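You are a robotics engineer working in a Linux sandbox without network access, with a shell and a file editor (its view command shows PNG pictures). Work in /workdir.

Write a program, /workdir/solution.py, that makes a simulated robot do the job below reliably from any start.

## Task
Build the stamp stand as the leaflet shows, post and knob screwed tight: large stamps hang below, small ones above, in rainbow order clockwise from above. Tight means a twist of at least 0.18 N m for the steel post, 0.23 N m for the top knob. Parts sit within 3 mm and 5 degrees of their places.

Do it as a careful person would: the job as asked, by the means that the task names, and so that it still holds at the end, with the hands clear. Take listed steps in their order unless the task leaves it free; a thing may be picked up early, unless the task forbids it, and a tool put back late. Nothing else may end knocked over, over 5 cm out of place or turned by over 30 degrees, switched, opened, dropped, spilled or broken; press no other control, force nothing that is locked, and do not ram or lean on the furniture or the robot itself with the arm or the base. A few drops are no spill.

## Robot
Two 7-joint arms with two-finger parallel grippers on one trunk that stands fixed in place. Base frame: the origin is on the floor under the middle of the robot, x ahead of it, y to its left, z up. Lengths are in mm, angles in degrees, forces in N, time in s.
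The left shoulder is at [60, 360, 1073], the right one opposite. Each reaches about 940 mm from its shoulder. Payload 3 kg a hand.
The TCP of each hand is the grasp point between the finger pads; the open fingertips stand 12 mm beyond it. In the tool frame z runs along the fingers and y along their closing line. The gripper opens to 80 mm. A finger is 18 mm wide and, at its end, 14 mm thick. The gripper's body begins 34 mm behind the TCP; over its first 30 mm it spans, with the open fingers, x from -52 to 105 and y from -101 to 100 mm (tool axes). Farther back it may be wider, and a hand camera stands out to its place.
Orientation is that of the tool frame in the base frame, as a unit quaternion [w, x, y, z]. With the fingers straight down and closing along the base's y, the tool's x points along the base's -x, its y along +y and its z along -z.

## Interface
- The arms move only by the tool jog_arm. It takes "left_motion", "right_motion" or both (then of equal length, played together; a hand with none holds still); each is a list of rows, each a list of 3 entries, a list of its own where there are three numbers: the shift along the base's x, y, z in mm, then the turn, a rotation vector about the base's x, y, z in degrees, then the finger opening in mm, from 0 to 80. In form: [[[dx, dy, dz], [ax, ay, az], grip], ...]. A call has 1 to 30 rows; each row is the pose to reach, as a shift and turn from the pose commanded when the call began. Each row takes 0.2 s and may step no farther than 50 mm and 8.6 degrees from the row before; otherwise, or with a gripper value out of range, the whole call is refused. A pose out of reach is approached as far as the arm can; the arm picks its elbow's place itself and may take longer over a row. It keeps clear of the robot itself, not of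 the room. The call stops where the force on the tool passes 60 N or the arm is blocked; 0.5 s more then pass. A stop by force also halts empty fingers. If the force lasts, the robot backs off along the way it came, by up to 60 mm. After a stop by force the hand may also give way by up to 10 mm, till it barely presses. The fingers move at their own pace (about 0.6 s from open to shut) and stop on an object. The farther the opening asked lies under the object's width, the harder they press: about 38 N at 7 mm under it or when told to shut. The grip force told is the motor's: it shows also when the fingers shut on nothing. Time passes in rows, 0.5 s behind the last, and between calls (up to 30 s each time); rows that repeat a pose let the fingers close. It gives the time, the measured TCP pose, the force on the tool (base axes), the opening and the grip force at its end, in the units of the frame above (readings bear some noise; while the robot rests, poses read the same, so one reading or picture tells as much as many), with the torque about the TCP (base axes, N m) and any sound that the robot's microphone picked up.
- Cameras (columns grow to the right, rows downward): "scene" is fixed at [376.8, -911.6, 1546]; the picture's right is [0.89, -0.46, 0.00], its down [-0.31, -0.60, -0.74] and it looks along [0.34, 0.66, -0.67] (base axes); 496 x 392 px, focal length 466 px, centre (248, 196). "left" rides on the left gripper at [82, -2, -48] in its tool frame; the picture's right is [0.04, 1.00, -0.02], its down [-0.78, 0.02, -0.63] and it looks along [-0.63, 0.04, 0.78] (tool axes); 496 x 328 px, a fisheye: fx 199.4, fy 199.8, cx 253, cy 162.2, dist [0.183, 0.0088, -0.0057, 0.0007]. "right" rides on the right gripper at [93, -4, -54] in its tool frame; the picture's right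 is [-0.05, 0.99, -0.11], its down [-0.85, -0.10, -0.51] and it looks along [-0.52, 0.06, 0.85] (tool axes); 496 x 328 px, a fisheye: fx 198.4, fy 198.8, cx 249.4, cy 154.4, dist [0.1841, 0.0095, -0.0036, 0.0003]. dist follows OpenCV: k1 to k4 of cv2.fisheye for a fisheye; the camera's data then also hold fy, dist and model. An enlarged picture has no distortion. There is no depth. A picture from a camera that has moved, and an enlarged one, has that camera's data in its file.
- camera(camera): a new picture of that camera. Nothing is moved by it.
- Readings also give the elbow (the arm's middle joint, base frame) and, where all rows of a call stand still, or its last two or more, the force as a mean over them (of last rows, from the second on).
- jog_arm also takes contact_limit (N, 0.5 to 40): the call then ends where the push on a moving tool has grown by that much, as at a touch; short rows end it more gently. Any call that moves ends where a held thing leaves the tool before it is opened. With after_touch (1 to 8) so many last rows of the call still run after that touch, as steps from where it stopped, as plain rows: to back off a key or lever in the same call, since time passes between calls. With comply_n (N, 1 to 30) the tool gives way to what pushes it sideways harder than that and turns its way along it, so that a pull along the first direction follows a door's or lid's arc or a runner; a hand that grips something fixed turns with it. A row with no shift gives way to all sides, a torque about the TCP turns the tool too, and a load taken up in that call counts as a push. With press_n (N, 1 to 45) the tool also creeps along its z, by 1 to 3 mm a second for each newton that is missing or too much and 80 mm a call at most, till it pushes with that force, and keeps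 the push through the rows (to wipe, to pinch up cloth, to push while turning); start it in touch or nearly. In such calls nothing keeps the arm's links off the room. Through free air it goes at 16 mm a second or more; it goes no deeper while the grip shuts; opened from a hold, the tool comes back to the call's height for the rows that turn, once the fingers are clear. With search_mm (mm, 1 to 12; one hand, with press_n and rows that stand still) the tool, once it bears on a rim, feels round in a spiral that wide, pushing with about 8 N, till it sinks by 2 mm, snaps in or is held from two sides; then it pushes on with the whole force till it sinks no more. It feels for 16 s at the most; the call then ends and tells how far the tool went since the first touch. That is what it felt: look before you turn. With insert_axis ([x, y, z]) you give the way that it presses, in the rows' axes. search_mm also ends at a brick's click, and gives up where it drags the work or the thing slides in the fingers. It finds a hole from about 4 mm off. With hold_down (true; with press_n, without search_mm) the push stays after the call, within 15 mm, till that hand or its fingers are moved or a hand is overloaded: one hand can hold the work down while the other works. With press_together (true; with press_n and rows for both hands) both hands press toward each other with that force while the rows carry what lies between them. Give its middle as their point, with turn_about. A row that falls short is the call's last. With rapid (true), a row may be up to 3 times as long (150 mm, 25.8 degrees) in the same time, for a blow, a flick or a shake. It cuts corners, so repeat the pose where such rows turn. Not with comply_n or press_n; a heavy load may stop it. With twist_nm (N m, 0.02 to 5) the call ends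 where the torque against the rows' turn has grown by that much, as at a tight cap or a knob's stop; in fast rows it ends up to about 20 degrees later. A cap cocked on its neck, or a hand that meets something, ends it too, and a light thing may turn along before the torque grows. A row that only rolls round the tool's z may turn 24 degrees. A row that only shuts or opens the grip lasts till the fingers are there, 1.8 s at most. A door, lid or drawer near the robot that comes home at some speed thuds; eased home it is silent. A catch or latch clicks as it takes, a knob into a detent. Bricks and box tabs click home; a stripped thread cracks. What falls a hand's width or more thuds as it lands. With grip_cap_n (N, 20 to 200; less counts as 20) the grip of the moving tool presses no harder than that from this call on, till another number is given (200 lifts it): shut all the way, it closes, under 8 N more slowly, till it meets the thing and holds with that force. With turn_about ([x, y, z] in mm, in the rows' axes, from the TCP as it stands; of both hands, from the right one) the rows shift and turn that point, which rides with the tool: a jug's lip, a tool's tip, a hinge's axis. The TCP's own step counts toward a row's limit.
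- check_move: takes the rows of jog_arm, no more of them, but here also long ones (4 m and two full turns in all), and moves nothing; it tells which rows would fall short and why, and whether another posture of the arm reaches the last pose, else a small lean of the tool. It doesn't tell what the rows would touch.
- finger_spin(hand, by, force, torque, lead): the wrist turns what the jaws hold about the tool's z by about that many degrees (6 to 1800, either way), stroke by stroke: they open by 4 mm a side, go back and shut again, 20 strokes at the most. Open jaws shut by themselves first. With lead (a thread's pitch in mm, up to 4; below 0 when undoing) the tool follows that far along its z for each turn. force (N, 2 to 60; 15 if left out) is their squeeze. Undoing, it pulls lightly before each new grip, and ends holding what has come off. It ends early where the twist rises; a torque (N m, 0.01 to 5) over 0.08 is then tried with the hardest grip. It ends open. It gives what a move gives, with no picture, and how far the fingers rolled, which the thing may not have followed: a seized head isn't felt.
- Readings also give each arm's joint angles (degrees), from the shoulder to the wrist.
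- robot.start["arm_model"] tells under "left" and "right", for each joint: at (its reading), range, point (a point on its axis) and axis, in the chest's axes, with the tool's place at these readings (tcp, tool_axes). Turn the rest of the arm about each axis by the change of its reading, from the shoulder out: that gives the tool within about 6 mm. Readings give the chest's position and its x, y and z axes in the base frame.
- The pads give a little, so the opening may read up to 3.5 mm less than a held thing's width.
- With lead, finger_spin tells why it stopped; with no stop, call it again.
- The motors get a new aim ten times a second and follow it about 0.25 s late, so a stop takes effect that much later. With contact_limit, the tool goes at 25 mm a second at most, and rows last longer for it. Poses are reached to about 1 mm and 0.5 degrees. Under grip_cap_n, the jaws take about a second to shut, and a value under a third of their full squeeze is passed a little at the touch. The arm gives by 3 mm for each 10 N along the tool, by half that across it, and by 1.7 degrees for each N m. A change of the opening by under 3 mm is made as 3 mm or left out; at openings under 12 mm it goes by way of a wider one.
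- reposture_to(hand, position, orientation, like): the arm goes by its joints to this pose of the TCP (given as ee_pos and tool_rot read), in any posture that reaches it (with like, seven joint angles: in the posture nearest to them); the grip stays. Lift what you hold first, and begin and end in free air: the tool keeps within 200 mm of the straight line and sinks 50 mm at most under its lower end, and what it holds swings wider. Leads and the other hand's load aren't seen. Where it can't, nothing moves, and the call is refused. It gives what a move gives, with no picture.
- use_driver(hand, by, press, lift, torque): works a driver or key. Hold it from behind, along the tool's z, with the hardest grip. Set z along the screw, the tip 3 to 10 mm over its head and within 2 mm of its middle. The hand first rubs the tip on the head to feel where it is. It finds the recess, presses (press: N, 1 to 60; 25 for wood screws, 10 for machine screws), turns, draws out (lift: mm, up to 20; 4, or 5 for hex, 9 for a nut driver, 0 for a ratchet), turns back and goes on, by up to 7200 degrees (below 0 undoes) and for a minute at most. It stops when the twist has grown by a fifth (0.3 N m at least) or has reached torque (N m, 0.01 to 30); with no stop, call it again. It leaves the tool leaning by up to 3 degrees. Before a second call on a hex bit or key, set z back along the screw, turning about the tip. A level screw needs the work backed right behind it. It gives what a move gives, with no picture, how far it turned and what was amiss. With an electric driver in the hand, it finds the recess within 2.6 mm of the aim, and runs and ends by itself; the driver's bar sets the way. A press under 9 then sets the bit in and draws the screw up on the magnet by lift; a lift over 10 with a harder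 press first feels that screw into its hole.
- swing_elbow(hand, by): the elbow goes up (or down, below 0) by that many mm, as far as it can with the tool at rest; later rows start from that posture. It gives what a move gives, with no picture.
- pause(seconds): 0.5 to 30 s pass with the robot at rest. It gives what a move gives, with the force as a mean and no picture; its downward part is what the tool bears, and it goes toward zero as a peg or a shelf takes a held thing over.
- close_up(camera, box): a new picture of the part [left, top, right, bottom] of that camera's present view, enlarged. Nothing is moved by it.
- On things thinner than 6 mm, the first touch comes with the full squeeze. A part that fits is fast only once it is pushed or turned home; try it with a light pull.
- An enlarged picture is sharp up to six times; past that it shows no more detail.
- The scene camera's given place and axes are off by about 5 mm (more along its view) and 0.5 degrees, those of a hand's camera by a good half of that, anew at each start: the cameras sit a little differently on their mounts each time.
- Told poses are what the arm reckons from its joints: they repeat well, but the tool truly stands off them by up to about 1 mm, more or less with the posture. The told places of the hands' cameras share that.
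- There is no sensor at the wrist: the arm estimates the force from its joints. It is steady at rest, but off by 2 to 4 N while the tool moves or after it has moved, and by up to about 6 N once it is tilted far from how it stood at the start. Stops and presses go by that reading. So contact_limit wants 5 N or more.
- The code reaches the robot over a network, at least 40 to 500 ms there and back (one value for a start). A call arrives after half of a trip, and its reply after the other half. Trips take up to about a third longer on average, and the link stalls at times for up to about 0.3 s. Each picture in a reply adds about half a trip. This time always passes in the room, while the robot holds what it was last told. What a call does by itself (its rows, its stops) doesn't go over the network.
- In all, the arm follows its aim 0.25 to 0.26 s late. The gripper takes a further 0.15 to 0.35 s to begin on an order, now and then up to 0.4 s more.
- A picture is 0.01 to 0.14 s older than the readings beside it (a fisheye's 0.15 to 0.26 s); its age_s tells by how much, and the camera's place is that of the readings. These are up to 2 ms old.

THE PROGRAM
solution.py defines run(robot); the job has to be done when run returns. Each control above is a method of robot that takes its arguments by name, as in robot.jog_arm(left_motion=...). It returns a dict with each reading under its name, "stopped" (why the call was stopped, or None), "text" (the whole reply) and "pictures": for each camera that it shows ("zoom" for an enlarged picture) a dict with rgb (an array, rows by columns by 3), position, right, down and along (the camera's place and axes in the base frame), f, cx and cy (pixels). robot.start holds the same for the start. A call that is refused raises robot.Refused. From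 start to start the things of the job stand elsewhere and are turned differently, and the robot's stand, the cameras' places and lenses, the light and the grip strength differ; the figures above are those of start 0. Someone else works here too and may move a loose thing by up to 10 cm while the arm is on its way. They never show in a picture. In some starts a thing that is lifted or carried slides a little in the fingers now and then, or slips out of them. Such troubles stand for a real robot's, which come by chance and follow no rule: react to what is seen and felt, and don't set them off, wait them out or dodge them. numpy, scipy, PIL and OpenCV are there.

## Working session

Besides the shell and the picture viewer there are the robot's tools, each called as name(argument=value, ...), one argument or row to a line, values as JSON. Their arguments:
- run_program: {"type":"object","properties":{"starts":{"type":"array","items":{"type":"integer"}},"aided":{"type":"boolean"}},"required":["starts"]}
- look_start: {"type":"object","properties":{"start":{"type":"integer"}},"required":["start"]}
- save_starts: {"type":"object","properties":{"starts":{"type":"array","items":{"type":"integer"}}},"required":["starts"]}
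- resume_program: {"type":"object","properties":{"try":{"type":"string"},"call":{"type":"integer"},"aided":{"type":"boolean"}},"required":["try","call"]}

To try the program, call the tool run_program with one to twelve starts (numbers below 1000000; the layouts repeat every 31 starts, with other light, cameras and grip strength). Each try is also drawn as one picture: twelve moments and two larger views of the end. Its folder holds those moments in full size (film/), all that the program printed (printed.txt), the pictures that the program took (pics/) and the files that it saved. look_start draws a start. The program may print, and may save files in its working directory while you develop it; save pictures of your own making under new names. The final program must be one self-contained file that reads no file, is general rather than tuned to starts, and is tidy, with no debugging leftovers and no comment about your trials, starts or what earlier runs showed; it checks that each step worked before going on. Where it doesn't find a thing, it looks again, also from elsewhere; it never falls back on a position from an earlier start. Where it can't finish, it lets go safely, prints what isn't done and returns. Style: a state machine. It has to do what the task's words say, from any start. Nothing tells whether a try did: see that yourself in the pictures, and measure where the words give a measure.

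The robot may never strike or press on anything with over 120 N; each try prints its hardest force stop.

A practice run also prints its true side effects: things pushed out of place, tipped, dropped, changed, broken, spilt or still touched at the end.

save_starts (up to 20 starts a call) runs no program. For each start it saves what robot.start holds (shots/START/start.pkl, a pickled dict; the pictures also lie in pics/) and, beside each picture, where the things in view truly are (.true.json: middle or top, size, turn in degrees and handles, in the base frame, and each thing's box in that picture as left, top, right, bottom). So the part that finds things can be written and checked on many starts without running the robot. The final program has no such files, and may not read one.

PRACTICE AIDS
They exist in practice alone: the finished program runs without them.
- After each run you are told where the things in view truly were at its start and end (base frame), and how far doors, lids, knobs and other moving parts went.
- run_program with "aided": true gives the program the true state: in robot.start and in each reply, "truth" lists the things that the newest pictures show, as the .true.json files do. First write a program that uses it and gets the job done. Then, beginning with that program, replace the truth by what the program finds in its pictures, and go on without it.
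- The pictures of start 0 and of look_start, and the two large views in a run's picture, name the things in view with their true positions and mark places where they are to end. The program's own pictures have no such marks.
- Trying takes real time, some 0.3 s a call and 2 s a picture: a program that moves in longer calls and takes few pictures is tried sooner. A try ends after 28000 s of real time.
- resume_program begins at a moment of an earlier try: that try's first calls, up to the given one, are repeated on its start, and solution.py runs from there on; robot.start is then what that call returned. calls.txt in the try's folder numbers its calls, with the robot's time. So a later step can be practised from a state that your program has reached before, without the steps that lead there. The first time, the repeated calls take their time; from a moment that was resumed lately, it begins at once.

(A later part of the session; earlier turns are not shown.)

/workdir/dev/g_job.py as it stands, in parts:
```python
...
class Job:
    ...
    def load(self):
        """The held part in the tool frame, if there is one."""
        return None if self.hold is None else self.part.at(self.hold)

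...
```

run_program(
  starts=[155,156,157,158,159,160,161,162,163,164,45,75],
  aided=true,
)

```text
start 155: the program ran to its end; ended at 1094 s after 604 calls; force stops 0; side effects: none; picture: runs/032_start155/film.png
truly, at the start (base frame, mm): stamp stand foot middle [663.0, -42.0, 806.0], turned -103.0 degrees; large slotted disc middle [552.0, 104.0, 761.0], turned -56.0 degrees; large red stamp middle [522.0, -48.0, 787.0], turned -106.0 degrees; large orange stamp middle [764.0, -322.0, 787.0], turned -53.0 degrees; large yellow stamp middle [678.0, -327.0, 787.0], turned 82.0 degrees; large green stamp middle [587.0, -311.0, 787.0], turned 92.0 degrees; large blue stamp middle [911.0, -284.0, 787.0], turned -138.0 degrees; large purple stamp middle [689.0, -191.0, 787.0], turned 121.0 degrees; small slotted disc middle [772.0, -549.0, 761.0], turned 142.0 degrees; small red stamp middle [721.0, -406.0, 787.0], turned 118.0 degrees; small orange stamp middle [696.0, -245.0, 787.0], turned 12.0 degrees; small yellow stamp middle [577.0, -195.0, 787.0], turned -62.0 degrees; small green stamp middle [633.0, -233.0, 787.0], turned -23.0 degrees; small blue stamp middle [598.0, -447.0, 787.0], turned 61.0 degrees; small purple stamp middle [677.0, -435.0, 787.0], turned -94.0 degrees; steel post middle [682.0, 143.0, 817.0], turned 39.0 degrees
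truly, at the end (base frame, mm): stamp stand foot middle [676.0, -47.0, 806.0], turned -5.0 degrees; large slotted disc middle [677.0, -47.0, 839.0], turned 36.0 degrees; large red stamp middle [641.0, 0.0, 822.0], turned -112.0 degrees; large orange stamp middle [700.0, 7.0, 822.0], turned -178.0 degrees; large yellow stamp middle [735.0, -40.0, 822.0], turned -104.0 degrees; large green stamp middle [712.0, -94.0, 822.0], turned -129.0 degrees; large blue stamp middle [652.0, -101.0, 822.0], turned -106.0 degrees; large purple stamp middle [619.0, -54.0, 822.0], turned 128.0 degrees; small slotted disc middle [677.0, -47.0, 932.0], turned 156.0 degrees; small red stamp middle [649.0, -10.0, 915.0], turned 64.0 degrees; small orange stamp middle [696.0, -5.0, 915.0], turned 66.0 degrees; small yellow stamp middle [723.0, -42.0, 915.0], turned -32.0 degrees; small green stamp middle [702.0, -84.0, 915.0], turned 104.0 degrees; small blue stamp middle [659.0, -88.0, 915.0], turned 151.0 degrees; small purple stamp middle [632.0, -51.0, 915.0], turned -76.0 degrees; steel post middle [676.0, -47.0, 899.0], turned -139.0 degrees
The stamp stand is built.

start 156: the program ran to its end; ended at 1232 s after 602 calls; force stops 0; side effects: none; picture: runs/032_start156/film.png
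truly, at the start (base frame, mm): stamp stand foot middle [610.0, -168.0, 798.0], turned -122.0 degrees; large slotted disc middle [517.0, 55.0, 749.0], turned -77.0 degrees; large red stamp middle [480.0, -417.0, 778.0], turned 72.0 degrees; large orange stamp middle [771.0, -421.0, 778.0], turned -112.0 degrees; large yellow stamp middle [467.0, -234.0, 778.0], turned 45.0 degrees; large green stamp middle [787.0, -512.0, 778.0], turned 14.0 degrees; large blue stamp middle [669.0, -384.0, 778.0], turned -89.0 degrees; large purple stamp middle [602.0, -305.0, 778.0], turned -128.0 degrees; small slotted disc middle [535.0, -589.0, 749.0], turned -159.0 degrees; small red stamp middle [707.0, -571.0, 778.0], turned 144.0 degrees; small orange stamp middle [436.0, -68.0, 778.0], turned -120.0 degrees; small yellow stamp middle [618.0, -443.0, 778.0], turned 119.0 degrees; small green stamp middle [601.0, -389.0, 778.0], turned -156.0 degrees; small blue stamp middle [442.0, -350.0, 778.0], turned 109.0 degrees; small purple stamp middle [512.0, -299.0, 778.0], turned -160.0 degrees; steel post middle [658.0, 59.0, 810.0], turned -132.0 degrees
truly, at the end (base frame, mm): stamp stand foot middle [611.0, -166.0, 798.0], turned -123.0 degrees; large slotted disc middle [610.0, -166.0, 834.0], turned -109.0 degrees; large red stamp middle [671.0, -187.0, 815.0], turned 111.0 degrees; large orange stamp middle [622.0, -228.0, 815.0], turned -59.0 degrees; large yellow stamp middle [562.0, -207.0, 815.0], turned 62.0 degrees; large green stamp middle [549.0, -145.0, 815.0], turned 55.0 degrees; large blue stamp middle [598.0, -103.0, 816.0], turned -120.0 degrees; large purple stamp middle [659.0, -124.0, 816.0], turned -87.0 degrees; small slotted disc middle [610.0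, -166.0, 936.0], turned -109.0 degrees; small red stamp middle [657.0, -183.0, 917.0], turned -43.0 degrees; small orange stamp middle [619.0, -216.0, 917.0], turned -43.0 degrees; small yellow stamp middle [572.0, -198.0, 917.0], turned 172.0 degrees; small green stamp middle [563.0, -149.0, 917.0], turned 173.0 degrees; small blue stamp middle [601.0, -118.0, 917.0], turned 88.0 degrees; small purple stamp middle [649.0, -133.0, 917.0], turned -155.0 degrees; steel post middle [611.0, -166.0, 900.0], turned -120.0 degrees
The stamp stand is built.

start 157: the program ran to its end; ended at 1146 s after 661 calls; force stops 0; side effects: none; picture: runs/032_start157/film.png
truly, at the start (base frame, mm): stamp stand foot middle [640.0, -47.0, 813.0], turned 119.0 degrees; large slotted disc middle [510.0, 141.0, 764.0], turned -85.0 degrees; large red stamp middle [589.0, -339.0, 793.0], turned 63.0 degrees; large orange stamp middle [626.0, -211.0, 793.0], turned -85.0 degrees; large yellow stamp middle [551.0, -218.0, 793.0], turned -2.0 degrees; large green stamp middle [661.0, -340.0, 793.0], turned 152.0 degrees; large blue stamp middle [763.0, -286.0, 793.0], turned -168.0 degrees; large purple stamp middle [873.0, -277.0, 793.0], turned -120.0 degrees; small slotted disc middle [767.0, -561.0, 764.0], turned 157.0 degrees; small red stamp middle [836.0, -359.0, 793.0], turned 1.0 degrees; small orange stamp middle [555.0, -279.0, 793.0], turned -148.0 degrees; small yellow stamp middle [486.0, -110.0, 793.0], turned -87.0 degrees; small green stamp middle [668.0, -182.0, 793.0], turned -7.0 degrees; small blue stamp middle [551.0, -154.0, 793.0], turned 174.0 degrees; small purple stamp middle [481.0, -27.0, 793.0], turned -89.0 degrees; steel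 post middle [644.0, 175.0, 825.0], turned 52.0 degrees
truly, at the end (base frame, mm): stamp stand foot middle [635.0, -49.0, 813.0], turned -4.0 degrees; large slotted disc middle [635.0, -48.0, 849.0], turned 131.0 degrees; large red stamp middle [586.0, -91.0, 830.0], turned -27.0 degrees; large orange stamp middle [574.0, -28.0, 830.0], turned -176.0 degrees; large yellow stamp middle [621.0, 15.0, 830.0], turned 112.0 degrees; large green stamp middle [682.0, -5.0, 830.0], turned 60.0 degrees; large blue stamp middle [695.0, -68.0, 830.0], turned 19.0 degrees; large purple stamp middle [648.0, -112.0, 830.0], turned -66.0 degrees; small slotted disc middle [634.0, -48.0, 951.0], turned -169.0 degrees; small red stamp middle [596.0, -82.0, 933.0], turned 42.0 degrees; small orange stamp middle [586.0, -32.0, 933.0], turned -167.0 degrees; small yellow stamp middle [625.0, 0.0, 933.0], turned -167.0 degrees; small green stamp middle [672.0, -15.0, 933.0], turned 131.0 degrees; small blue stamp middle [683.0, -64.0, 933.0], turned -37.0 degrees; small purple stamp middle [645.0, -97.0, 933.0], turned -11.0 degrees; steel post middle [635.0, -49.0, 915.0], turned 20.0 degrees
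The stamp stand is built.

start 158: the program ran to its end; ended at 2084 s after 1084 calls; force stops 0; side effects: none; picture: runs/032_start158/film.png
truly, at the start (base frame, mm): stamp stand foot middle [625.0, -116.0, 811.0], turned 8.0 degrees; large slotted disc middle [497.0, 129.0, 761.0], turned -167.0 degrees; large red stamp middle [476.0, -95.0, 791.0], turned 75.0 degrees; large orange stamp middle [537.0, -535.0, 791.0], turned 11.0 degrees; large yellow stamp middle [673.0, -273.0, 791.0], turned -66.0 degrees; large green stamp middle [552.0, -325.0, 791.0], turned 21.0 degrees; large blue stamp middle [500.0, -171.0, 791.0], turned -85.0 degrees; large purple stamp middle [575.0, -242.0, 791.0], turned 147.0 degrees; small slotted disc middle [706.0, -588.0, 761.0], turned -60.0 degrees; small red stamp middle [710.0, -333.0, 791.0], turned 46.0 degrees; small orange stamp middle [638.0, -393.0, 791.0], turned -126.0 degrees; small yellow stamp middle [633.0, -339.0, 791.0], turned 63.0 degrees; small green stamp middle [762.0, -441.0, 791.0], turned 124.0 degrees; small blue stamp middle [520.0, -274.0, 791.0], turned 20.0 degrees; small purple stamp middle [546.0, -435.0, 791.0], turned -118.0 degrees; steel post middle [629.0, 145.0, 824.0], turned -91.0 degrees
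truly, at the end (base frame, mm): stamp stand foot middle [627.0, -117.0, 811.0], turned 65.0 degrees; large slotted disc middle [627.0, -116.0, 848.0], turned -127.0 degrees; large red stamp middle [687.0, -90.0, 829.0], turned 14.0 degrees; large orange stamp middle [679.0, -154.0, 829.0], turned 167.0 degrees; large yellow stamp middle [620.0, -181.0, 829.0], turned -81.0 degrees; large green stamp middle [568.0, -142.0, 829.0], turned 73.0 degrees; large blue stamp middle [574.0, -77.0, 829.0], turned -97.0 degrees; large purple stamp middle [636.0, -51.0, 829.0], turned 48.0 degrees; small slotted disc middle [627.0, -116.0, 952.0], turned 173.0 degrees; small red stamp middle [676.0, -96.0, 933.0], turned -111.0 degrees; small orange stamp middle [669.0, -148.0, 933.0], turned 4.0 degrees; small yellow stamp middle [621.0, -167.0, 933.0], turned -9.0 degrees; small green stamp middle [581.0, -138.0, 933.0], turned -169.0 degrees; small blue stamp middle [587.0, -87.0, 933.0], turned -15.0 degrees; small purple stamp middle [633.0, -66.0, 933.0], turned 170.0 degrees; steel post middle [627.0, -117.0, 915.0], turned -180.0 degrees
The stamp stand is built.

start 159: the program ran to its end; ended at 1007 s after 616 calls; force stops 0; side effects: none; picture: runs/032_start159/film.png
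truly, at the start (base frame, mm): stamp stand foot middle [512.0, -200.0, 806.0], turned -96.0 degrees; large slotted disc middle [404.0, 33.0, 757.0], turned 33.0 degrees; large red stamp middle [436.0, -338.0, 786.0], turned -77.0 degrees; large orange stamp middle [664.0, -464.0, 786.0], turned -28.0 degrees; large yellow stamp middle [362.0, -155.0, 786.0], turned 179.0 degrees; large green stamp middle [376.0, -284.0, 786.0], turned -96.0 degrees; large blue stamp middle [619.0, -524.0, 786.0], turned -95.0 degrees; large purple stamp middle [388.0, -630.0, 786.0], turned -57.0 degrees; small slotted disc middle [553.0, -703.0, 757.0], turned -153.0 degrees; small red stamp middle [508.0, -338.0, 786.0], turned -80.0 degrees; small orange stamp middle [566.0, -84.0, 786.0], turned -3.0 degrees; small yellow stamp middle [389.0, -396.0, 786.0], turned -177.0 degrees; small green stamp middle [477.0, -415.0, 786.0], turned -156.0 degrees; small blue stamp middle [595.0, -308.0, 786.0], turned 137.0 degrees; small purple stamp middle [598.0, -432.0, 786.0], turned -161.0 degrees; steel post middle [566.0, 59.0, 819.0], turned -7.0 degrees
truly, at the end (base frame, mm): stamp stand foot middle [512.0, -200.0, 806.0], turned -97.0 degrees; large slotted disc middle [512.0, -200.0, 843.0], turned 16.0 degrees; large red stamp middle [576.0, -217.0, 824.0], turned 15.0 degrees; large orange stamp middle [531.0, -263.0, 824.0], turned 28.0 degrees; large yellow stamp middle [467.0, -246.0, 824.0], turned -125.0 degrees; large green stamp middle [449.0, -185.0, 824.0], turned -87.0 degrees; large blue stamp middle [495.0, -137.0, 824.0], turned -133.0 degrees; large purple stamp middle [559.0, -154.0, 824.0], turned -22.0 degrees; small slotted disc middle [512.0, -201.0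, 947.0], turned -104.0 degrees; small red stamp middle [561.0, -212.0, 928.0], turned -11.0 degrees; small orange stamp middle [526.0, -251.0, 928.0], turned -173.0 degrees; small yellow stamp middle [477.0, -237.0, 928.0], turned 143.0 degrees; small green stamp middle [464.0, -189.0, 928.0], turned -157.0 degrees; small blue stamp middle [498.0, -152.0, 928.0], turned -129.0 degrees; small purple stamp middle [548.0, -163.0, 928.0], turned -90.0 degrees; steel post middle [512.0, -200.0, 910.0], turned 14.0 degrees
The stamp stand is built.

start 160: the program ran to its end; ended at 1236 s after 734 calls; force stops 0; side effects: none; picture: runs/032_start160/film.png
truly, at the start (base frame, mm): stamp stand foot middle [655.0, -62.0, 817.0], turned 91.0 degrees; large slotted disc middle [602.0, 134.0, 768.0], turned -5.0 degrees; large red stamp middle [664.0, -246.0, 797.0], turned -109.0 degrees; large orange stamp middle [737.0, -311.0, 797.0], turned -85.0 degrees; large yellow stamp middle [898.0, -355.0, 797.0], turned 3.0 degrees; large green stamp middle [838.0, -405.0, 797.0], turned 5.0 degrees; large blue stamp middle [654.0, -356.0, 797.0], turned 97.0 degrees; large purple stamp middle [800.0, -177.0, 797.0], turned -46.0 degrees; small slotted disc middle [780.0, -581.0, 768.0], turned -73.0 degrees; small red stamp middle [822.0, -296.0, 797.0], turned -114.0 degrees; small orange stamp middle [732.0, -434.0, 797.0], turned -175.0 degrees; small yellow stamp middle [677.0, -294.0, 797.0], turned -88.0 degrees; small green stamp middle [800.0, -77.0, 797.0], turned 54.0 degrees; small blue stamp middle [599.0, -237.0, 797.0], turned 132.0 degrees; small purple stamp middle [748.0, -241.0, 797.0], turned 101.0 degrees; steel post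 middle [743.0, 170.0, 829.0], turned 28.0 degrees
truly, at the end (base frame, mm): stamp stand foot middle [662.0, -64.0, 817.0], turned 87.0 degrees; large slotted disc middle [662.0, -64.0, 853.0], turned -22.0 degrees; large red stamp middle [727.0, -54.0, 835.0], turned 80.0 degrees; large orange stamp middle [703.0, -116.0, 835.0], turned 104.0 degrees; large yellow stamp middle [639.0, -123.0, 835.0], turned 49.0 degrees; large green stamp middle [599.0, -73.0, 835.0], turned 51.0 degrees; large blue stamp middle [623.0, -14.0, 835.0], turned 47.0 degrees; large purple stamp middle [686.0, -3.0, 835.0], turned -170.0 degrees; small slotted disc middle [662.0, -64.0, 956.0], turned -143.0 degrees; small red stamp middle [711.0, -57.0, 937.0], turned 61.0 degrees; small orange stamp middle [692.0, -104.0, 937.0], turned -35.0 degrees; small yellow stamp middle [641.0, -109.0, 937.0], turned -34.0 degrees; small green stamp middle [611.0, -71.0, 937.0], turned -68.0 degrees; small blue stamp middle [632.0, -24.0, 937.0], turned 67.0 degrees; small purple stamp middle [680.0, -16.0, 937.0], turned -11.0 degrees; steel post middle [662.0, -64.0, 919.0], turned 62.0 degrees
The stamp stand is built.

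start 161: the program ran to its end; ended at 1267 s after 761 calls; force stops 0; side effects: none; picture: runs/032_start161/film.png
truly, at the start (base frame, mm): stamp stand foot middle [710.0, -58.0, 804.0], turned -93.0 degrees; large slotted disc middle [597.0, 144.0, 757.0], turned -89.0 degrees; large red stamp middle [761.0, -241.0, 785.0], turned -68.0 degrees; large orange stamp middle [938.0, -293.0, 785.0], turned -135.0 degrees; large yellow stamp middle [693.0, -217.0, 785.0], turned -59.0 degrees; large green stamp middle [706.0, -274.0, 785.0], turned 173.0 degrees; large blue stamp middle [824.0, -243.0, 785.0], turned -82.0 degrees; large purple stamp middle [683.0, -376.0, 785.0], turned 130.0 degrees; small slotted disc middle [707.0, -531.0, 757.0], turned 35.0 degrees; small red stamp middle [873.0, -330.0, 785.0], turned -101.0 degrees; small orange stamp middle [609.0, -22.0, 785.0], turned -159.0 degrees; small yellow stamp middle [774.0, -361.0, 785.0], turned 64.0 degrees; small green stamp middle [734.0, 92.0, 785.0], turned 51.0 degrees; small blue stamp middle [582.0, -212.0, 785.0], turned 115.0 degrees; small purple stamp middle [580.0, -101.0, 785.0], turned 39.0 degrees; steel post middle [736.0, 208.0, 816.0], turned 91.0 degrees
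truly, at the end (base frame, mm): stamp stand foot middle [720.0, -56.0, 804.0], turned 138.0 degrees; large slotted disc middle [720.0, -56.0, 839.0], turned 126.0 degrees; large red stamp middle [671.0, -92.0, 821.0], turned -8.0 degrees; large orange stamp middle [665.0, -30.0, 821.0], turned 177.0 degrees; large yellow stamp middle [713.0, 5.0, 821.0], turned 144.0 degrees; large green stamp middle [771.0, -19.0, 821.0], turned 53.0 degrees; large blue stamp middle [777.0, -80.0, 821.0], turned 98.0 degrees; large purple stamp middle [728.0, -117.0, 821.0], turned 142.0 degrees; small slotted disc middle [720.0, -55.0, 937.0], turned 2.0 degrees; small red stamp middle [680.0, -81.0, 919.0], turned -55.0 degrees; small orange stamp middle [677.0, -33.0, 919.0], turned -175.0 degrees; small yellow stamp middle [719.0, -8.0, 919.0], turned -24.0 degrees; small green stamp middle [760.0, -29.0, 919.0], turned -60.0 degrees; small blue stamp middle [764.0, -78.0, 919.0], turned 76.0 degrees; small purple stamp middle [722.0, -103.0, 919.0], turned 119.0 degrees; steel post middle [720.0, -56.0, 902.0], turned 151.0 degrees
The stamp stand is built.

start 162: the program ran to its end; ended at 1220 s after 614 calls; force stops 0; side effects: none; picture: runs/032_start162/film.png
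truly, at the start (base frame, mm): stamp stand foot middle [678.0, -68.0, 811.0], turned -56.0 degrees; large slotted disc middle [519.0, 126.0, 766.0], turned -54.0 degrees; large red stamp middle [504.0, -209.0, 793.0], turned 7.0 degrees; large orange stamp middle [932.0, -243.0, 793.0], turned -122.0 degrees; large yellow stamp middle [684.0, -188.0, 793.0], turned -58.0 degrees; large green stamp middle [579.0, -342.0, 793.0], turned -55.0 degrees; large blue stamp middle [647.0, -325.0, 793.0], turned -138.0 degrees; large purple stamp middle [785.0, -252.0, 793.0], turned -81.0 degrees; small slotted disc middle [701.0, -445.0, 766.0], turned 22.0 degrees; small red stamp middle [755.0, -180.0, 793.0], turned 154.0 degrees; small orange stamp middle [537.0, -2.0, 793.0], turned -60.0 degrees; small yellow stamp middle [620.0, -248.0, 793.0], turned -107.0 degrees; small green stamp middle [747.0, -306.0, 793.0], turned -110.0 degrees; small blue stamp middle [551.0, -177.0, 793.0], turned -128.0 degrees; small purple stamp middle [593.0, -204.0, 793.0], turned -70.0 degrees; steel post middle [662.0, 190.0, 822.0], turned 136.0 degrees
truly, at the end (base frame, mm): stamp stand foot middle [681.0, -67.0, 811.0], turned -178.0 degrees; large slotted disc middle [681.0, -67.0, 844.0], turned 152.0 degrees; large red stamp middle [622.0, -70.0, 827.0], turned -1.0 degrees; large orange stamp middle [648.0, -18.0, 827.0], turned -169.0 degrees; large yellow stamp middle [708.0, -16.0, 827.0], turned 101.0 degrees; large green stamp middle [739.0, -64.0, 827.0], turned 128.0 degrees; large blue stamp middle [711.0, -117.0, 827.0], turned 43.0 degrees; large purple stamp middle [654.0, -119.0, 827.0], turned -30.0 degrees; small slotted disc middle [681.0, -68.0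, 937.0], turned 31.0 degrees; small red stamp middle [636.0, -68.0, 920.0], turned 55.0 degrees; small orange stamp middle [656.0, -29.0, 920.0], turned -70.0 degrees; small yellow stamp middle [704.0, -27.0, 920.0], turned -94.0 degrees; small green stamp middle [728.0, -67.0, 920.0], turned -97.0 degrees; small blue stamp middle [704.0, -106.0, 920.0], turned -5.0 degrees; small purple stamp middle [660.0, -107.0, 920.0], turned -117.0 degrees; steel post middle [681.0, -67.0, 904.0], turned 174.0 degrees
The stamp stand is built.

start 163: the program ran to its end; ended at 1326 s after 733 calls; force stops 0; side effects: none; picture: runs/032_start163/film.png
truly, at the start (base frame, mm): stamp stand foot middle [724.0, -109.0, 805.0], turned -63.0 degrees; large slotted disc middle [613.0, 92.0, 756.0], turned -79.0 degrees; large red stamp middle [633.0, -290.0, 785.0], turned -43.0 degrees; large orange stamp middle [940.0, -386.0, 785.0], turned 105.0 degrees; large yellow stamp middle [584.0, -145.0, 785.0], turned 50.0 degrees; large green stamp middle [610.0, -235.0, 785.0], turned 8.0 degrees; large blue stamp middle [771.0, -355.0, 785.0], turned 167.0 degrees; large purple stamp middle [729.0, -258.0, 785.0], turned -104.0 degrees; small slotted disc middle [925.0, -539.0, 756.0], turned 154.0 degrees; small red stamp middle [655.0, -492.0, 785.0], turned 78.0 degrees; small orange stamp middle [813.0, -289.0, 785.0], turned -67.0 degrees; small yellow stamp middle [825.0, -244.0, 785.0], turned 50.0 degrees; small green stamp middle [595.0, -376.0, 785.0], turned 3.0 degrees; small blue stamp middle [613.0, -436.0, 785.0], turned -69.0 degrees; small purple stamp middle [766.0, -445.0, 785.0], turned -13.0 degrees; steel post middle [738.0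, 184.0, 817.0], turned 41.0 degrees
truly, at the end (base frame, mm): stamp stand foot middle [722.0, -110.0, 805.0], turned -119.0 degrees; large slotted disc middle [722.0, -110.0, 840.0], turned -163.0 degrees; large red stamp middle [742.0, -171.0, 822.0], turned 101.0 degrees; large orange stamp middle [680.0, -158.0, 822.0], turned 93.0 degrees; large yellow stamp middle [660.0, -98.0, 822.0], turned 14.0 degrees; large green stamp middle [702.0, -49.0, 822.0], turned -5.0 degrees; large blue stamp middle [764.0, -63.0, 822.0], turned 72.0 degrees; large purple stamp middle [784.0, -123.0, 822.0], turned 28.0 degrees; small slotted disc middle [721.0, -111.0, 941.0], turned 77.0 degrees; small red stamp middle [737.0, -157.0, 922.0], turned -174.0 degrees; small orange stamp middle [689.0, -148.0, 922.0], turned 112.0 degrees; small yellow stamp middle [675.0, -99.0, 922.0], turned -11.0 degrees; small green stamp middle [706.0, -65.0, 922.0], turned -56.0 degrees; small blue stamp middle [755.0, -75.0, 922.0], turned -176.0 degrees; small purple stamp middle [769.0, -120.0, 922.0], turned 155.0 degrees; steel post middle [722.0, -110.0, 905.0], turned 102.0 degrees
The stamp stand is built.

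start 164: the program ran to its end; ended at 1222 s after 651 calls; force stops 0; side effects: none; picture: runs/032_start164/film.png
truly, at the start (base frame, mm): stamp stand foot middle [636.0, -96.0, 794.0], turned -74.0 degrees; large slotted disc middle [526.0, 79.0, 749.0], turned -90.0 degrees; large red stamp middle [803.0, -452.0, 776.0], turned 140.0 degrees; large orange stamp middle [545.0, -339.0, 776.0], turned 175.0 degrees; large yellow stamp middle [669.0, -342.0, 776.0], turned 42.0 degrees; large green stamp middle [683.0, -452.0, 776.0], turned -5.0 degrees; large blue stamp middle [646.0, -203.0, 776.0], turned -170.0 degrees; large purple stamp middle [497.0, -173.0, 776.0], turned 40.0 degrees; small slotted disc middle [726.0, -573.0, 749.0], turned -121.0 degrees; small red stamp middle [586.0, -264.0, 776.0], turned 112.0 degrees; small orange stamp middle [850.0, -372.0, 776.0], turned -95.0 degrees; small yellow stamp middle [597.0, -195.0, 776.0], turned -46.0 degrees; small green stamp middle [613.0, -381.0, 776.0], turned 108.0 degrees; small blue stamp middle [556.0, -468.0, 776.0], turned 2.0 degrees; small purple stamp middle [502.0, -235.0, 776.0], turned 132.0 degrees; steel post middle [657.0, 113.0, 806.0], turned -149.0 degrees
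truly, at the end (base frame, mm): stamp stand foot middle [648.0, -96.0, 794.0], turned -144.0 degrees; large slotted disc middle [648.0, -97.0, 828.0], turned -179.0 degrees; large red stamp middle [650.0, -156.0, 811.0], turned 171.0 degrees; large orange stamp middle [598.0, -128.0, 811.0], turned -165.0 degrees; large yellow stamp middle [596.0, -69.0, 811.0], turned -12.0 degrees; large green stamp middle [645.0, -38.0, 811.0], turned -69.0 degrees; large blue stamp middle [698.0, -65.0, 811.0], turned -115.0 degrees; large purple stamp middle [700.0, -124.0, 811.0], turned 180.0 degrees; small slotted disc middle [647.0, -96.0, 922.0], turned 60.0 degrees; small red stamp middle [648.0, -142.0, 904.0], turned 167.0 degrees; small orange stamp middle [607.0, -118.0, 904.0], turned -125.0 degrees; small yellow stamp middle [607.0, -73.0, 904.0], turned -87.0 degrees; small green stamp middle [646.0, -49.0, 904.0], turned 19.0 degrees; small blue stamp middle [686.0, -72.0, 904.0], turned -136.0 degrees; small purple stamp middle [687.0, -118.0, 904.0], turned -89.0 degrees; steel post middle [648.0, -96.0, 888.0], turned -83.0 degrees
The stamp stand is built.

start 45: the program ran to its end; ended at 1227 s after 686 calls; force stops 0; side effects: none; picture: runs/032_start45/film.png
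truly, at the start (base frame, mm): stamp stand foot middle [635.0, -51.0, 803.0], turned -67.0 degrees; large slotted disc middle [469.0, 134.0, 758.0], turned 179.0 degrees; large red stamp middle [542.0, -259.0, 785.0], turned -81.0 degrees; large orange stamp middle [848.0, -292.0, 785.0], turned 2.0 degrees; large yellow stamp middle [674.0, -191.0, 785.0], turned -176.0 degrees; large green stamp middle [562.0, -317.0, 785.0], turned -90.0 degrees; large blue stamp middle [466.0, -150.0, 785.0], turned -63.0 degrees; large purple stamp middle [689.0, -321.0, 785.0], turned -122.0 degrees; small slotted disc middle [694.0, -480.0, 758.0], turned -66.0 degrees; small red stamp middle [743.0, -272.0, 785.0], turned -85.0 degrees; small orange stamp middle [594.0, -488.0, 785.0], turned 104.0 degrees; small yellow stamp middle [617.0, -349.0, 785.0], turned 103.0 degrees; small green stamp middle [932.0, -327.0, 785.0], turned 110.0 degrees; small blue stamp middle [518.0, -378.0, 785.0], turned -130.0 degrees; small purple stamp middle [535.0, -195.0, 785.0], turned 26.0 degrees; steel post middle [591.0, 168.0, 815.0], turned -6.0 degrees
truly, at the end (base frame, mm): stamp stand foot middle [633.0, 4.0, 803.0], turned 150.0 degrees; large slotted disc middle [632.0, 4.0, 837.0], turned 28.0 degrees; large red stamp middle [601.0, -47.0, 819.0], turned -47.0 degrees; large orange stamp middle [573.0, 5.0, 819.0], turned -83.0 degrees; large yellow stamp middle [604.0, 56.0, 819.0], turned 63.0 degrees; large green stamp middle [664.0, 54.0, 819.0], turned 138.0 degrees; large blue stamp middle [691.0, 3.0, 819.0], turned -148.0 degrees; large purple stamp middle [661.0, -48.0, 819.0], turned 81.0 degrees; small slotted disc middle [632.0, 4.0, 931.0], turned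 -32.0 degrees; small red stamp middle [607.0, -35.0, 914.0], turned -40.0 degrees; small orange stamp middle [586.0, 6.0, 914.0], turned 115.0 degrees; small yellow stamp middle [611.0, 44.0, 914.0], turned 52.0 degrees; small green stamp middle [658.0, 43.0, 914.0], turned -62.0 degrees; small blue stamp middle [678.0, 3.0, 914.0], turned -107.0 degrees; small purple stamp middle [655.0, -38.0, 914.0], turned 145.0 degrees; steel post middle [633.0, 4.0, 897.0], turned 41.0 degrees
The stamp stand is built.

start 75: the program ran to its end; ended at 1280 s after 680 calls; force stops 0; side effects: none; picture: runs/032_start75/film.png
truly, at the start (base frame, mm): stamp stand foot middle [649.0, -198.0, 793.0], turned -74.0 degrees; large slotted disc middle [559.0, 39.0, 750.0], turned -73.0 degrees; large red stamp middle [539.0, -161.0, 776.0], turned -142.0 degrees; large orange stamp middle [601.0, -456.0, 776.0], turned 1.0 degrees; large yellow stamp middle [512.0, -551.0, 776.0], turned -70.0 degrees; large green stamp middle [542.0, -368.0, 776.0], turned 34.0 degrees; large blue stamp middle [684.0, -433.0, 776.0], turned -91.0 degrees; large purple stamp middle [791.0, -500.0, 776.0], turned -23.0 degrees; small slotted disc middle [676.0, -667.0, 750.0], turned 130.0 degrees; small red stamp middle [492.0, -419.0, 776.0], turned 46.0 degrees; small orange stamp middle [585.0, -536.0, 776.0], turned 162.0 degrees; small yellow stamp middle [662.0, -349.0, 776.0], turned -29.0 degrees; small green stamp middle [477.0, -232.0, 776.0], turned 80.0 degrees; small blue stamp middle [653.0, -526.0, 776.0], turned 77.0 degrees; small purple stamp middle [705.0, -302.0, 776.0], turned -73.0 degrees; steel post middle [695.0, 48.0, 804.0], turned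 148.0 degrees
truly, at the end (base frame, mm): stamp stand foot middle [658.0, -191.0, 793.0], turned -149.0 degrees; large slotted disc middle [657.0, -192.0, 825.0], turned 176.0 degrees; large red stamp middle [654.0, -249.0, 809.0], turned 40.0 degrees; large orange stamp middle [606.0, -217.0, 809.0], turned 2.0 degrees; large yellow stamp middle [610.0, -160.0, 809.0], turned -80.0 degrees; large green stamp middle [662.0, -135.0, 809.0], turned -60.0 degrees; large blue stamp middle [708.0, -167.0, 809.0], turned -101.0 degrees; large purple stamp middle [705.0, -223.0, 809.0], turned -22.0 degrees; small slotted disc middle [657.0, -191.0, 916.0], turned 176.0 degrees; small red stamp middle [653.0, -236.0, 899.0], turned 168.0 degrees; small orange stamp middle [618.0, -212.0, 899.0], turned -69.0 degrees; small yellow stamp middle [621.0, -166.0, 899.0], turned -136.0 degrees; small green stamp middle [660.0, -147.0, 899.0], turned 105.0 degrees; small blue stamp middle [698.0, -173.0, 899.0], turned 114.0 degrees; small purple stamp middle [694.0, -215.0, 899.0], turned 15.0 degrees; steel post middle [658.0, -191.0, 884.0], turned 55.0 degrees
The stamp stand is built.
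```

```bash
cd /workdir/dev && ./tr '032_*'; ls ../runs/032_start45 | grep -v '^st_\|^v_' | head; cat ty.py
```

```text
== 032_start155  604 1094 END cpu 46
MOVE_STAND Lred: 275 | ADJUST Lblue: 333 | 
== 032_start156  602 1232 END cpu 43
ADJUST Lgreen: 201 | 
== 032_start157  661 1146 END cpu 60
search_mm: 96 | ADJUST Lgreen: 188 | MOVE_STAND Lpurple: 245 | MOVE_STAND Lorange: 310 | ADJUST Sblue: 559 | ADJUST Sorange: 629 | ADJUST Sred: 644 | 
== 032_start158 1084 2084 END cpu 101
ADJUST Lgreen: 181 196 | MOVE_STAND Lpurple: 300 434 | right hand lost its hold: 333 932 994 | SEARCH Lpurple: 336 | SET_DOWN Sred: 358 | SET_DOWN Syellow: 379 | SET_DOWN Sorange: 400 | SET_DOWN Lpurple: 423 | ADJUST Lpurple: 478 493 | ADJUST Lyellow: 520 | left hand lost its hold: 574 | SEARCH knob: 577 | SET_DOWN knob: 623 649 653 677 681 | search_mm: 713 | ADJUST Spurple: 842 | SEARCH Sgreen: 935 997 | SET_DOWN Sgreen: 951 | MOVE_STAND Sgreen: 962 | ADJUST Sred: 1036 | ADJUST Sorange: 1051 | ADJUST Syellow: 1066 | 
== 032_start159  616 1007 END cpu 55
ADJUST Lblue: 323 | things have moved near Sdisc: 346 | SEARCH Sdisc: 348 | ADJUST Syellow: 522 | 
== 032_start160  734 1236 END cpu 61
SET_DOWN Sgreen: 83 | SET_DOWN knob: 106 | search_mm: 161 | ADJUST Lpurple: 295 | MOVE_STAND Lorange: 333 | SEARCH Sdisc: 418 | SEARCH Syellow: 564 | MOVE_STAND Sorange: 610 632 | ADJUST Syellow: 687 | ADJUST Sred: 702 | ADJUST Sgreen: 717 | 
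== 032_start161  761 1267 END cpu 57
MOVE_STAND Lred: 206 | ADJUST Lpurple: 290 | SET_DOWN Lorange: 315 | search_mm: 405 | MOVE_STAND Sblue: 689 | ADJUST Sorange: 744 | 
== 032_start162  614 1220 END cpu 54
SET_DOWN knob: 82 | MOVE_STAND Lpurple: 268 | 
== 032_start163  733 1326 END cpu 50
SET_DOWN knob: 83 87 91 | ADJUST Lgreen: 237 | ADJUST Lorange: 315 | MOVE_STAND Lpurple: 330 | ADJUST Lred: 407 | SET_DOWN Sdisc: 434 | MOVE_STAND Syellow: 670 | 
== 032_start164  651 1217 END cpu 51
right hand lost its hold: 261 | SEARCH Lred: 264 | MOVE_STAND Lpurple: 268 | SET_DOWN Lred: 323 | MOVE_STAND Sorange: 592 | 
== 032_start45  686 1227 END cpu 52
SET_DOWN knob: 83 | MOVE_STAND Lred: 298 | ADJUST Lgreen: 352 | search_mm: 419 439 | knob didnt go onto its stud: 421 | SET_DOWN Sgreen: 638 | 
== 032_start75  680 1280 END cpu 54
SET_DOWN Spurple: 91 | search_mm: 146 | MOVE_STAND Lorange: 299 | right hand lost its hold: 478 | ADJUST Sorange: 481 494 507 | fingers didnt close on Sorange: 490 503 516 | Sorange has left its slot: 637 | SEARCH Sorange: 639 | 
calls.txt
film
film.png
log.txt
pics
printed.txt
solution.py
"""ty.py RUNPAT : true yaws of the stand's parts before and after the knob, with the knob's strokes"""
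import glob,pickle,sys,os,re
for d in sorted(glob.glob('/workdir/runs/'+sys.argv[1])):
    L=open(d+'/log.txt').read().split('\n')
    def at(w): return [int(l.split()[0]) for l in L if w in l]
    a,b=at('SCREW knob'),at('LET_GO knob')
    if not a or not b: continue
    ns=sorted(int(f[-8:-4]) for f in glob.glob(d+'/v_*'))
    T=[pickle.load(open(d+'/v_%04d.pkl'%n,'rb'))['truth'] for n in (max(n for n in ns if n<=a[0]),[n for n in ns if n>b[-1]][min(3,len([n for n in ns if n>b[-1]])-1)])]
    if not T[0]: continue
    w=lambda x,p=360:(x+p/2)%p-p/2
    def strokes(lo,hi):
        S=[re.search(r'-> (-?\d+) (\w)',l).groups() for l in L if ' stroke ' in l and lo<=int(l.split()[0])<=hi]
        i=next(i for i,s in enumerate(S) if s[1]=='T'); return '%d|'%sum(int(s[0]) for s in S[:i+1])+' '.join(s[0]+'!'*(s[1]=='T') for s in S[i+1:])
    print(os.path.basename(d),'d(foot,L,post,S)',[int(w(T[1][n]['yaw']-T[0][n]['yaw'])) for n in ('stamp stand foot','large slotted disc','steel post','small slotted disc')],'off',[int(w(t['small slotted disc']['yaw']-t['large slotted disc']['yaw'],60)) for t in T],'post',strokes(at('SCREW post')[0],at('LET_GO post')[-1]),'knob',strokes(a[0],b[-1]))
```

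```bash
cd /workdir/dev && cat > /tmp/p.py <<'E'
import pickle,glob
f=sorted(glob.glob('/workdir/runs/032_start158/v_*'))[-1]
d=pickle.load(open(f,'rb')); print(d.keys())
for k,v in list(d['truth'].items())[:4]: print(k,v)
E
python3 /tmp/p.py; sed -n 140,215p a_shapes.py; cat z_dev.py
```

```text
dict_keys(['picture', 'tool', 'mount', 'gap', 'white', 'state', 'truth'])
stamp stand foot {'name': 'stamp stand foot', 'centre': [627.0, -117.0, 811.0], 'size': [144.0, 144.0, 116.0], 'yaw': 65.0, 'tilt': 0, 'foot_top_z': [753.0, 869.0]}
large slotted disc {'name': 'large slotted disc', 'centre': [627.0, -116.0, 848.0], 'size': [178.0, 177.0, 17.0], 'yaw': -127.0, 'tilt': 0, 'foot_top_z': [839.0, 856.0]}
large red stamp {'name': 'large red stamp', 'centre': [687.0, -90.0, 829.0], 'size': [38.0, 38.0, 76.0], 'yaw': 14.0, 'tilt': 0, 'foot_top_z': [791.0, 867.0]}
large orange stamp {'name': 'large orange stamp', 'centre': [679.0, -154.0, 829.0], 'size': [38.0, 38.0, 76.0], 'yaw': 167.0, 'tilt': 0, 'foot_top_z': [791.0, 867.0]}
             ("black", [(KNOB_RADIUS, KNOB_UNDER), (KNOB_RADIUS, 27.0), (14.8, KNOB_TOP)])],
    "large disc": disc_pieces(84.0),
    "small disc": disc_pieces(70.0),
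    "large stamp": stamp_pieces(18.0),
    "small stamp": stamp_pieces(12.0),
}
SCREWED, PLATES = ("post", "knob"), ("foot", "large disc", "small disc")
KEY_PIECE = {"foot": 0, "post": 2, "knob": 1, "large disc": 0, "small disc": 0, "large stamp": 2, "small stamp": 2}
GRIP_PIECE = {**KEY_PIECE, "foot": 1, "large disc": 1, "small disc": 1}


def disc_outline(radius):
    """Points on the rim and in the six slots of a disc, with the outward normal at each."""
    seat = radius - SEAT_DEPTH
    lip = np.array([np.sqrt(radius ** 2 - MOUTH_HALF ** 2), MOUTH_HALF, 0])
    throat = np.array([radius - MOUTH_DEPTH, SLOT_HALF, 0])
    half = [(seat * X + SLOT_HALF * heading(a), -heading(a)) for a in (165.0, 135.0, 105.0)]
    half += [(x * X + SLOT_HALF * Y, -Y) for x in np.linspace(seat + 2, throat[0] - 1.5, 4)]
    half += [((lip + throat) / 2, unit(np.cross(lip - throat, Z)))]
    half += [(radius * heading(a), heading(a)) for a in np.linspace(bearing(lip) + 2, 28.5, 7)]
    half = np.array(half)
    slot = np.concatenate([half, half * [1, -1, 1]])
    whole = np.concatenate([slot @ turn(Z * 60 * k).T for k in range(6)])
    return whole[:, 0], whole[:, 1]


class Part:
    """One part of the kit, with the pose that it is believed to have.

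    `score` tells how well its last fit went. `only_seen_from` is where the camera was, as long as
    the part has been seen from one side only; `missed_from` is where it was when it last missed it.
    """

    def __init__(self, kind, T, scale, colour=None):
        self.kind, self.T, self.scale, self.colour = kind, T, scale, colour
        self.hues, self.hue = HUE_FAMILY.get(colour), USUAL_HUE.get(colour)
        self.score, self.only_seen_from, self.missed_from = 0.0, None, None

    def __str__(self):
        return self.kind.replace(" ", f" {self.colour} ") if self.colour else self.kind

    def at(self, T):
        twin = copy.copy(self)
        twin.T = T
        return twin

    @property
    def origin(self):
        return self.T[:3, 3]

    @property
    def axis(self):
        return self.T[:3, 2]

    @property
    def yaw(self):
        return bearing(self.T[:3, 0])

    @property
    def radius(self):
        return self.scale * max(r for _, profile in SHAPES[self.kind] for r, _ in profile)

    @property
    def height(self):
        return self.scale * SHAPES[self.kind][-1][1][-1][1]

    @property
    def centre(self):
        return self.origin + self.axis * self.height / 2

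    def point(self, height):
        """The point on the axis at a height given in the kit's proportions."""
        return self.origin + self.axis * height * self.scale

    def cylinders(self):
        """The pieces as plain cylinders: material, radius, lower end, upper end."""


# ================================================================ DEV LOGGING (not in the final file)
import pickle, time, traceback, types, base64, io
np.set_printoptions(precision=1, suppress=True, linewidth=200)
LOG = open('log.txt', 'w'); DV = types.SimpleNamespace(fit=0, n=0, t=0.0, truth={}, job=None, pic=0, depth=0)
def log(*a): print('%4d %5.0f' % (DV.n, DV.t), *a, file=LOG, flush=True)
def plain(job):
    sc = job.scene; ps = sc.stand + sc.loose + sc.missing
    if job.part is not None and job.part not in ps: ps = ps + [job.part]
    ix = lambda L: [ps.index(p) for p in L]
    return dict(parts=[dict(p.__dict__) for p in ps], groups={k: ix(getattr(sc, k)) for k in ('stand', 'loose', 'missing')},
                scene={k: v for k, v in sc.__dict__.items() if k not in ('stand', 'loose', 'missing', 'mirages')}, tight=ix(job.tight),
                arms=[dict(mount=a.mount, white=a.white, opening=a.opening, lens=a.lens) for a in job.arms], arm=job.arms.index(job.arm),
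                readings={k: v for k, v in job.arm.readings.items() if k not in ('pictures', 'truth')}, hold=job.hold, relay=job.relay, more=dict(wound=job.wound, inspected=job.inspected, spin=job.spin),
                part=None if job.part is None else ps.index(job.part), n=DV.n)
def restore(robot, d):
    robot.start = dict(d['readings'], pictures={h: a['lens'] for h, a in zip(HANDS, d['arms'])})
    job = Job(robot); ps = []
    for e in d['parts']:
        ps.append(Part(e['kind'], e['T'], e['scale'], e['colour'])); ps[-1].__dict__.update(e, hues=ps[-1].hues)
    sc = job.scene = Scene(d['scene']['desk'], ps[0], [], d['scene']['leaflet']); sc.__dict__.update(d['scene'])
    for k, v in d['groups'].items(): setattr(sc, k, [ps[i] for i in v])
    for a, e in zip(job.arms, d['arms']): a.__dict__.update(e); job.measures[a] = (sc.desk, ps[0].scale)
    job.planner = Planner(sc, job.arms); job.tight = {ps[i] for i in d['tight']}; job.arm = job.arms[d['arm']]
    job.hold, job.relay, job.part = d['hold'], d['relay'], None if d['part'] is None else ps[d['part']]; DV.n = d['n']; job.__dict__.update(d.get('more', {}))
    return job
class Spy:
    def __init__(s, robot): s.r = robot; s.start = robot.start; s.Refused = robot.Refused
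    def __getattr__(s, name):
        def f(**kw):
            DV.n += 1; r = getattr(s.r, name)(**kw); DV.t = r.get('time', DV.t)
            for t in r.get('truth') or []: DV.truth[t['name']] = t
            h = 'left' if 'left_motion' in kw else kw.get('hand', 'right')
            if name == 'check_move' and 'every row' not in r['text']: log('   CHECK', r['text'][:400].replace('\n', ' '), DV.job.arm.readings[h + '_joint angles'])
            if name in ('jog_arm', 'reposture_to'):
                o = {k: v for k, v in kw.items() if 'motion' not in k}
                extra = [l for l in r['text'].split('\n') if not l.startswith(('time', 'left', 'right', 'chest', 'stopped'))]
                log('    .' if not (r['stopped'] or extra) else '    !', h[0], len(kw.get(h + '_motion', [])), *o.items(), r[h + '_ee_pos'], 'F', r[h + '_ft_force'], 'Mz', r[h + '_moment'][2], 'gap', r[h + '_finger_gap'], r[h + '_grasp_force'], 'q', np.round(r[h + '_joint angles']).astype(int), (r['stopped'] or '')[:90], ' '.join(extra)[:250])
            if name == 'close_up': DV.last = r['pictures']['zoom']
            return r
        return f
def tname(p): return {'foot': 'stamp stand foot', 'post': 'steel post', 'knob': 'top knob'}.get(p.kind, str(p).replace(' disc', ' slotted disc'))
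def terr(p):
    t = DV.truth.get(tname(p))
    return '' if not t else f"err {p.centre - t['centre']} tilt {t['tilt']} yaw {t['yaw']}" + (f" dyaw {wrap(p.yaw - t['yaw'] - 30, 60):.1f}" if 'disc' in p.kind else '')
def patch(owner, name, after=None, before=None):
    old = getattr(owner, name) if owner else globals()[name]
    def new(*a, **k):
        if before: before(*a, **k)
        t = time.process_time(); r = old(*a, **k); DV.cpu = time.process_time() - t
        if after: after(r, *a, **k)
        return r
    new.__name__ = name
    setattr(owner, name, new) if owner else globals().__setitem__(name, new)
def state(name):
    old = getattr(Job, name)
    def new(job):
        if name in ('choose', 'deliver', 'screw', 'recover') and job.scene: pickle.dump(plain(job), open(f'st_{DV.n:04d}.pkl', 'wb'))
        log(name.upper(), job.part, job.arm.hand)
        if DV.n > STOP_CALL or DV.t > STOP_TIME or (name == 'choose' and job.hold is None and len(job.scene.stand) >= STOP_STAND and job.scene.stand[-1].kind not in SCREWED): return None
        try: return old(job)
        except (Trouble, job.robot.Refused) as e: log('  TROUBLE', repr(e)); raise
    new.__name__ = name; setattr(Job, name, new)
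for _n in 'survey calibrate take_stock search sort_out choose fetch deliver set_down mount hang check adjust realign screw run_down tighten bed_in let_go move_stand remeasure inspect recover finish'.split(): state(_n)
def _look(view, arm, *a, **k):
    job = DV.job; DV.pic = DV.n
    p = dict(DV.last); p['rgb'] = cv2.imencode('.png', np.ascontiguousarray(p['rgb']))[1]
    d = plain(job) if job.scene else None
    if d:
        for e in d['arms']: e['lens'] = {**e['lens'], 'rgb': None}
    pickle.dump(dict(picture=p, tool=view.tool, mount=view.mount, gap=view.gap, white=arm.white, state=d, truth=dict(DV.truth)), open(f'v_{DV.n:04d}.pkl', 'wb'))
patch(Arm, 'look', _look)
patch(Scene, 'fit_stand', lambda r, sc, lead, T, view, *a: log('  stand', lead, r, '%.2f' % DV.fit, 'el %.2f' % unit(view.T[:3, 3] - lead.origin)[2], 'moved', lead.origin - T[:3, 3], '%.1f' % wrap(lead.yaw - bearing(T[:3, 0])), terr(lead)))
patch(Scene, 'follow_lower_tier', lambda r, sc, v: log('  lower', '%.1f' % sc.off_place(sc.lead)[1], terr(sc.mounted('large disc'))))
patch(None, 'fit', lambda r, *a, **k: setattr(DV, 'fit', r))
patch(None, 'fit_mount', lambda r, p, vs, *a: log('  calib', p, '%.2f scale %.4f' % (r, p.scale), p.origin, terr(p)))
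patch(None, 'measure_hold', lambda r, p, hold, view, *a: log('  hold', p, '%.2f' % DV.fit, 'tcp shift', apply(r @ inverse(hold), 0 * Z), 'rot', turn_vector(r[:3, :3] @ hold[:3, :3].T), terr(p.at(view.tool @ r))))
def _on(r, sc, p, *a):
    sh, ang = sc.off_place(p); pl = sc.place_of(p); s = ''
    c = DV.truth.get(tname(sc.mounted(CARRIER[p.kind][0]))); t = DV.truth.get(tname(p))
    if c and t and p.colour:
        d = np.subtract(t['centre'], c['centre']); rr = norm(d[:2]); s = 'TRUE r %+.1f t %+.1f' % (rr - (sc.mounted(CARRIER[p.kind][0]).radius - SEAT_DEPTH * p.scale), rr * np.radians(wrap(bearing(d) - c['yaw'] - 30, 60)))
    log('  placed', p, r, '%.2f' % DV.fit, 'off', sh @ pl[:3, :3], '%.1f' % ang, s, terr(p))
patch(Scene, 'find_on_stand', _on)
patch(Scene, 'put', None, lambda sc, p, g=None: (g is sc.missing or p in sc.missing and sc.area is not None) and log('  LOST' if g is sc.missing else '  FOUND', p, '%.2f' % DV.fit, p.only_seen_from is not None, p.origin, p.axis, terr(p)))
patch(Planner, 'next_move', lambda r, pl, g: log('  plan turn', r[0], r[1] and (str(r[1].part), r[1].arm.hand, r[1].tilt, round(r[1].arm.roll(r[1].T)), round(r[1].cost, 1)), 'cpu %.1f' % DV.cpu))
def _stroke(r, job, *a, **k):
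    s = ''
    if DV.truth and TRUTH_LOOKS:
        job.robot.camera(camera=job.arm.hand); s = [(n.split()[0][:2], DV.truth[n]['centre'], DV.truth[n]['yaw']) for n in ('stamp stand foot', 'large slotted disc', 'steel post', 'small slotted disc') if n in DV.truth]
    log('  stroke', np.round(a), k, '-> %.0f' % r[0], r[1], s)
patch(Job, 'stroke', _stroke)
patch(Job, 'confirm', lambda r, job, p: log('  confirmed', p, p in job.scene.loose, terr(p)))
patch(Job, 'line_up', lambda r, job, *a: log('  way', r and [T[:3, 3] for T in r]))
STOP_CALL, STOP_STAND, TRUTH_LOOKS, RESUME, FIRST = 2500, 99, False, None, 'choose'
STOP_TIME = 1300
def run(robot):
    spy = Spy(robot)
    for t in robot.start.get('truth') or []: DV.truth[t['name']] = t
    try:
        if RESUME:
            job = DV.job = restore(spy, pickle.loads(base64.b64decode(RESUME))); job.survey = getattr(job, FIRST)
        else: job = DV.job = Job(spy)
        job.run()
    except Exception: log('CRASH', traceback.format_exc()); print('CRASH')
    log('END cpu %.0f' % time.process_time())
```

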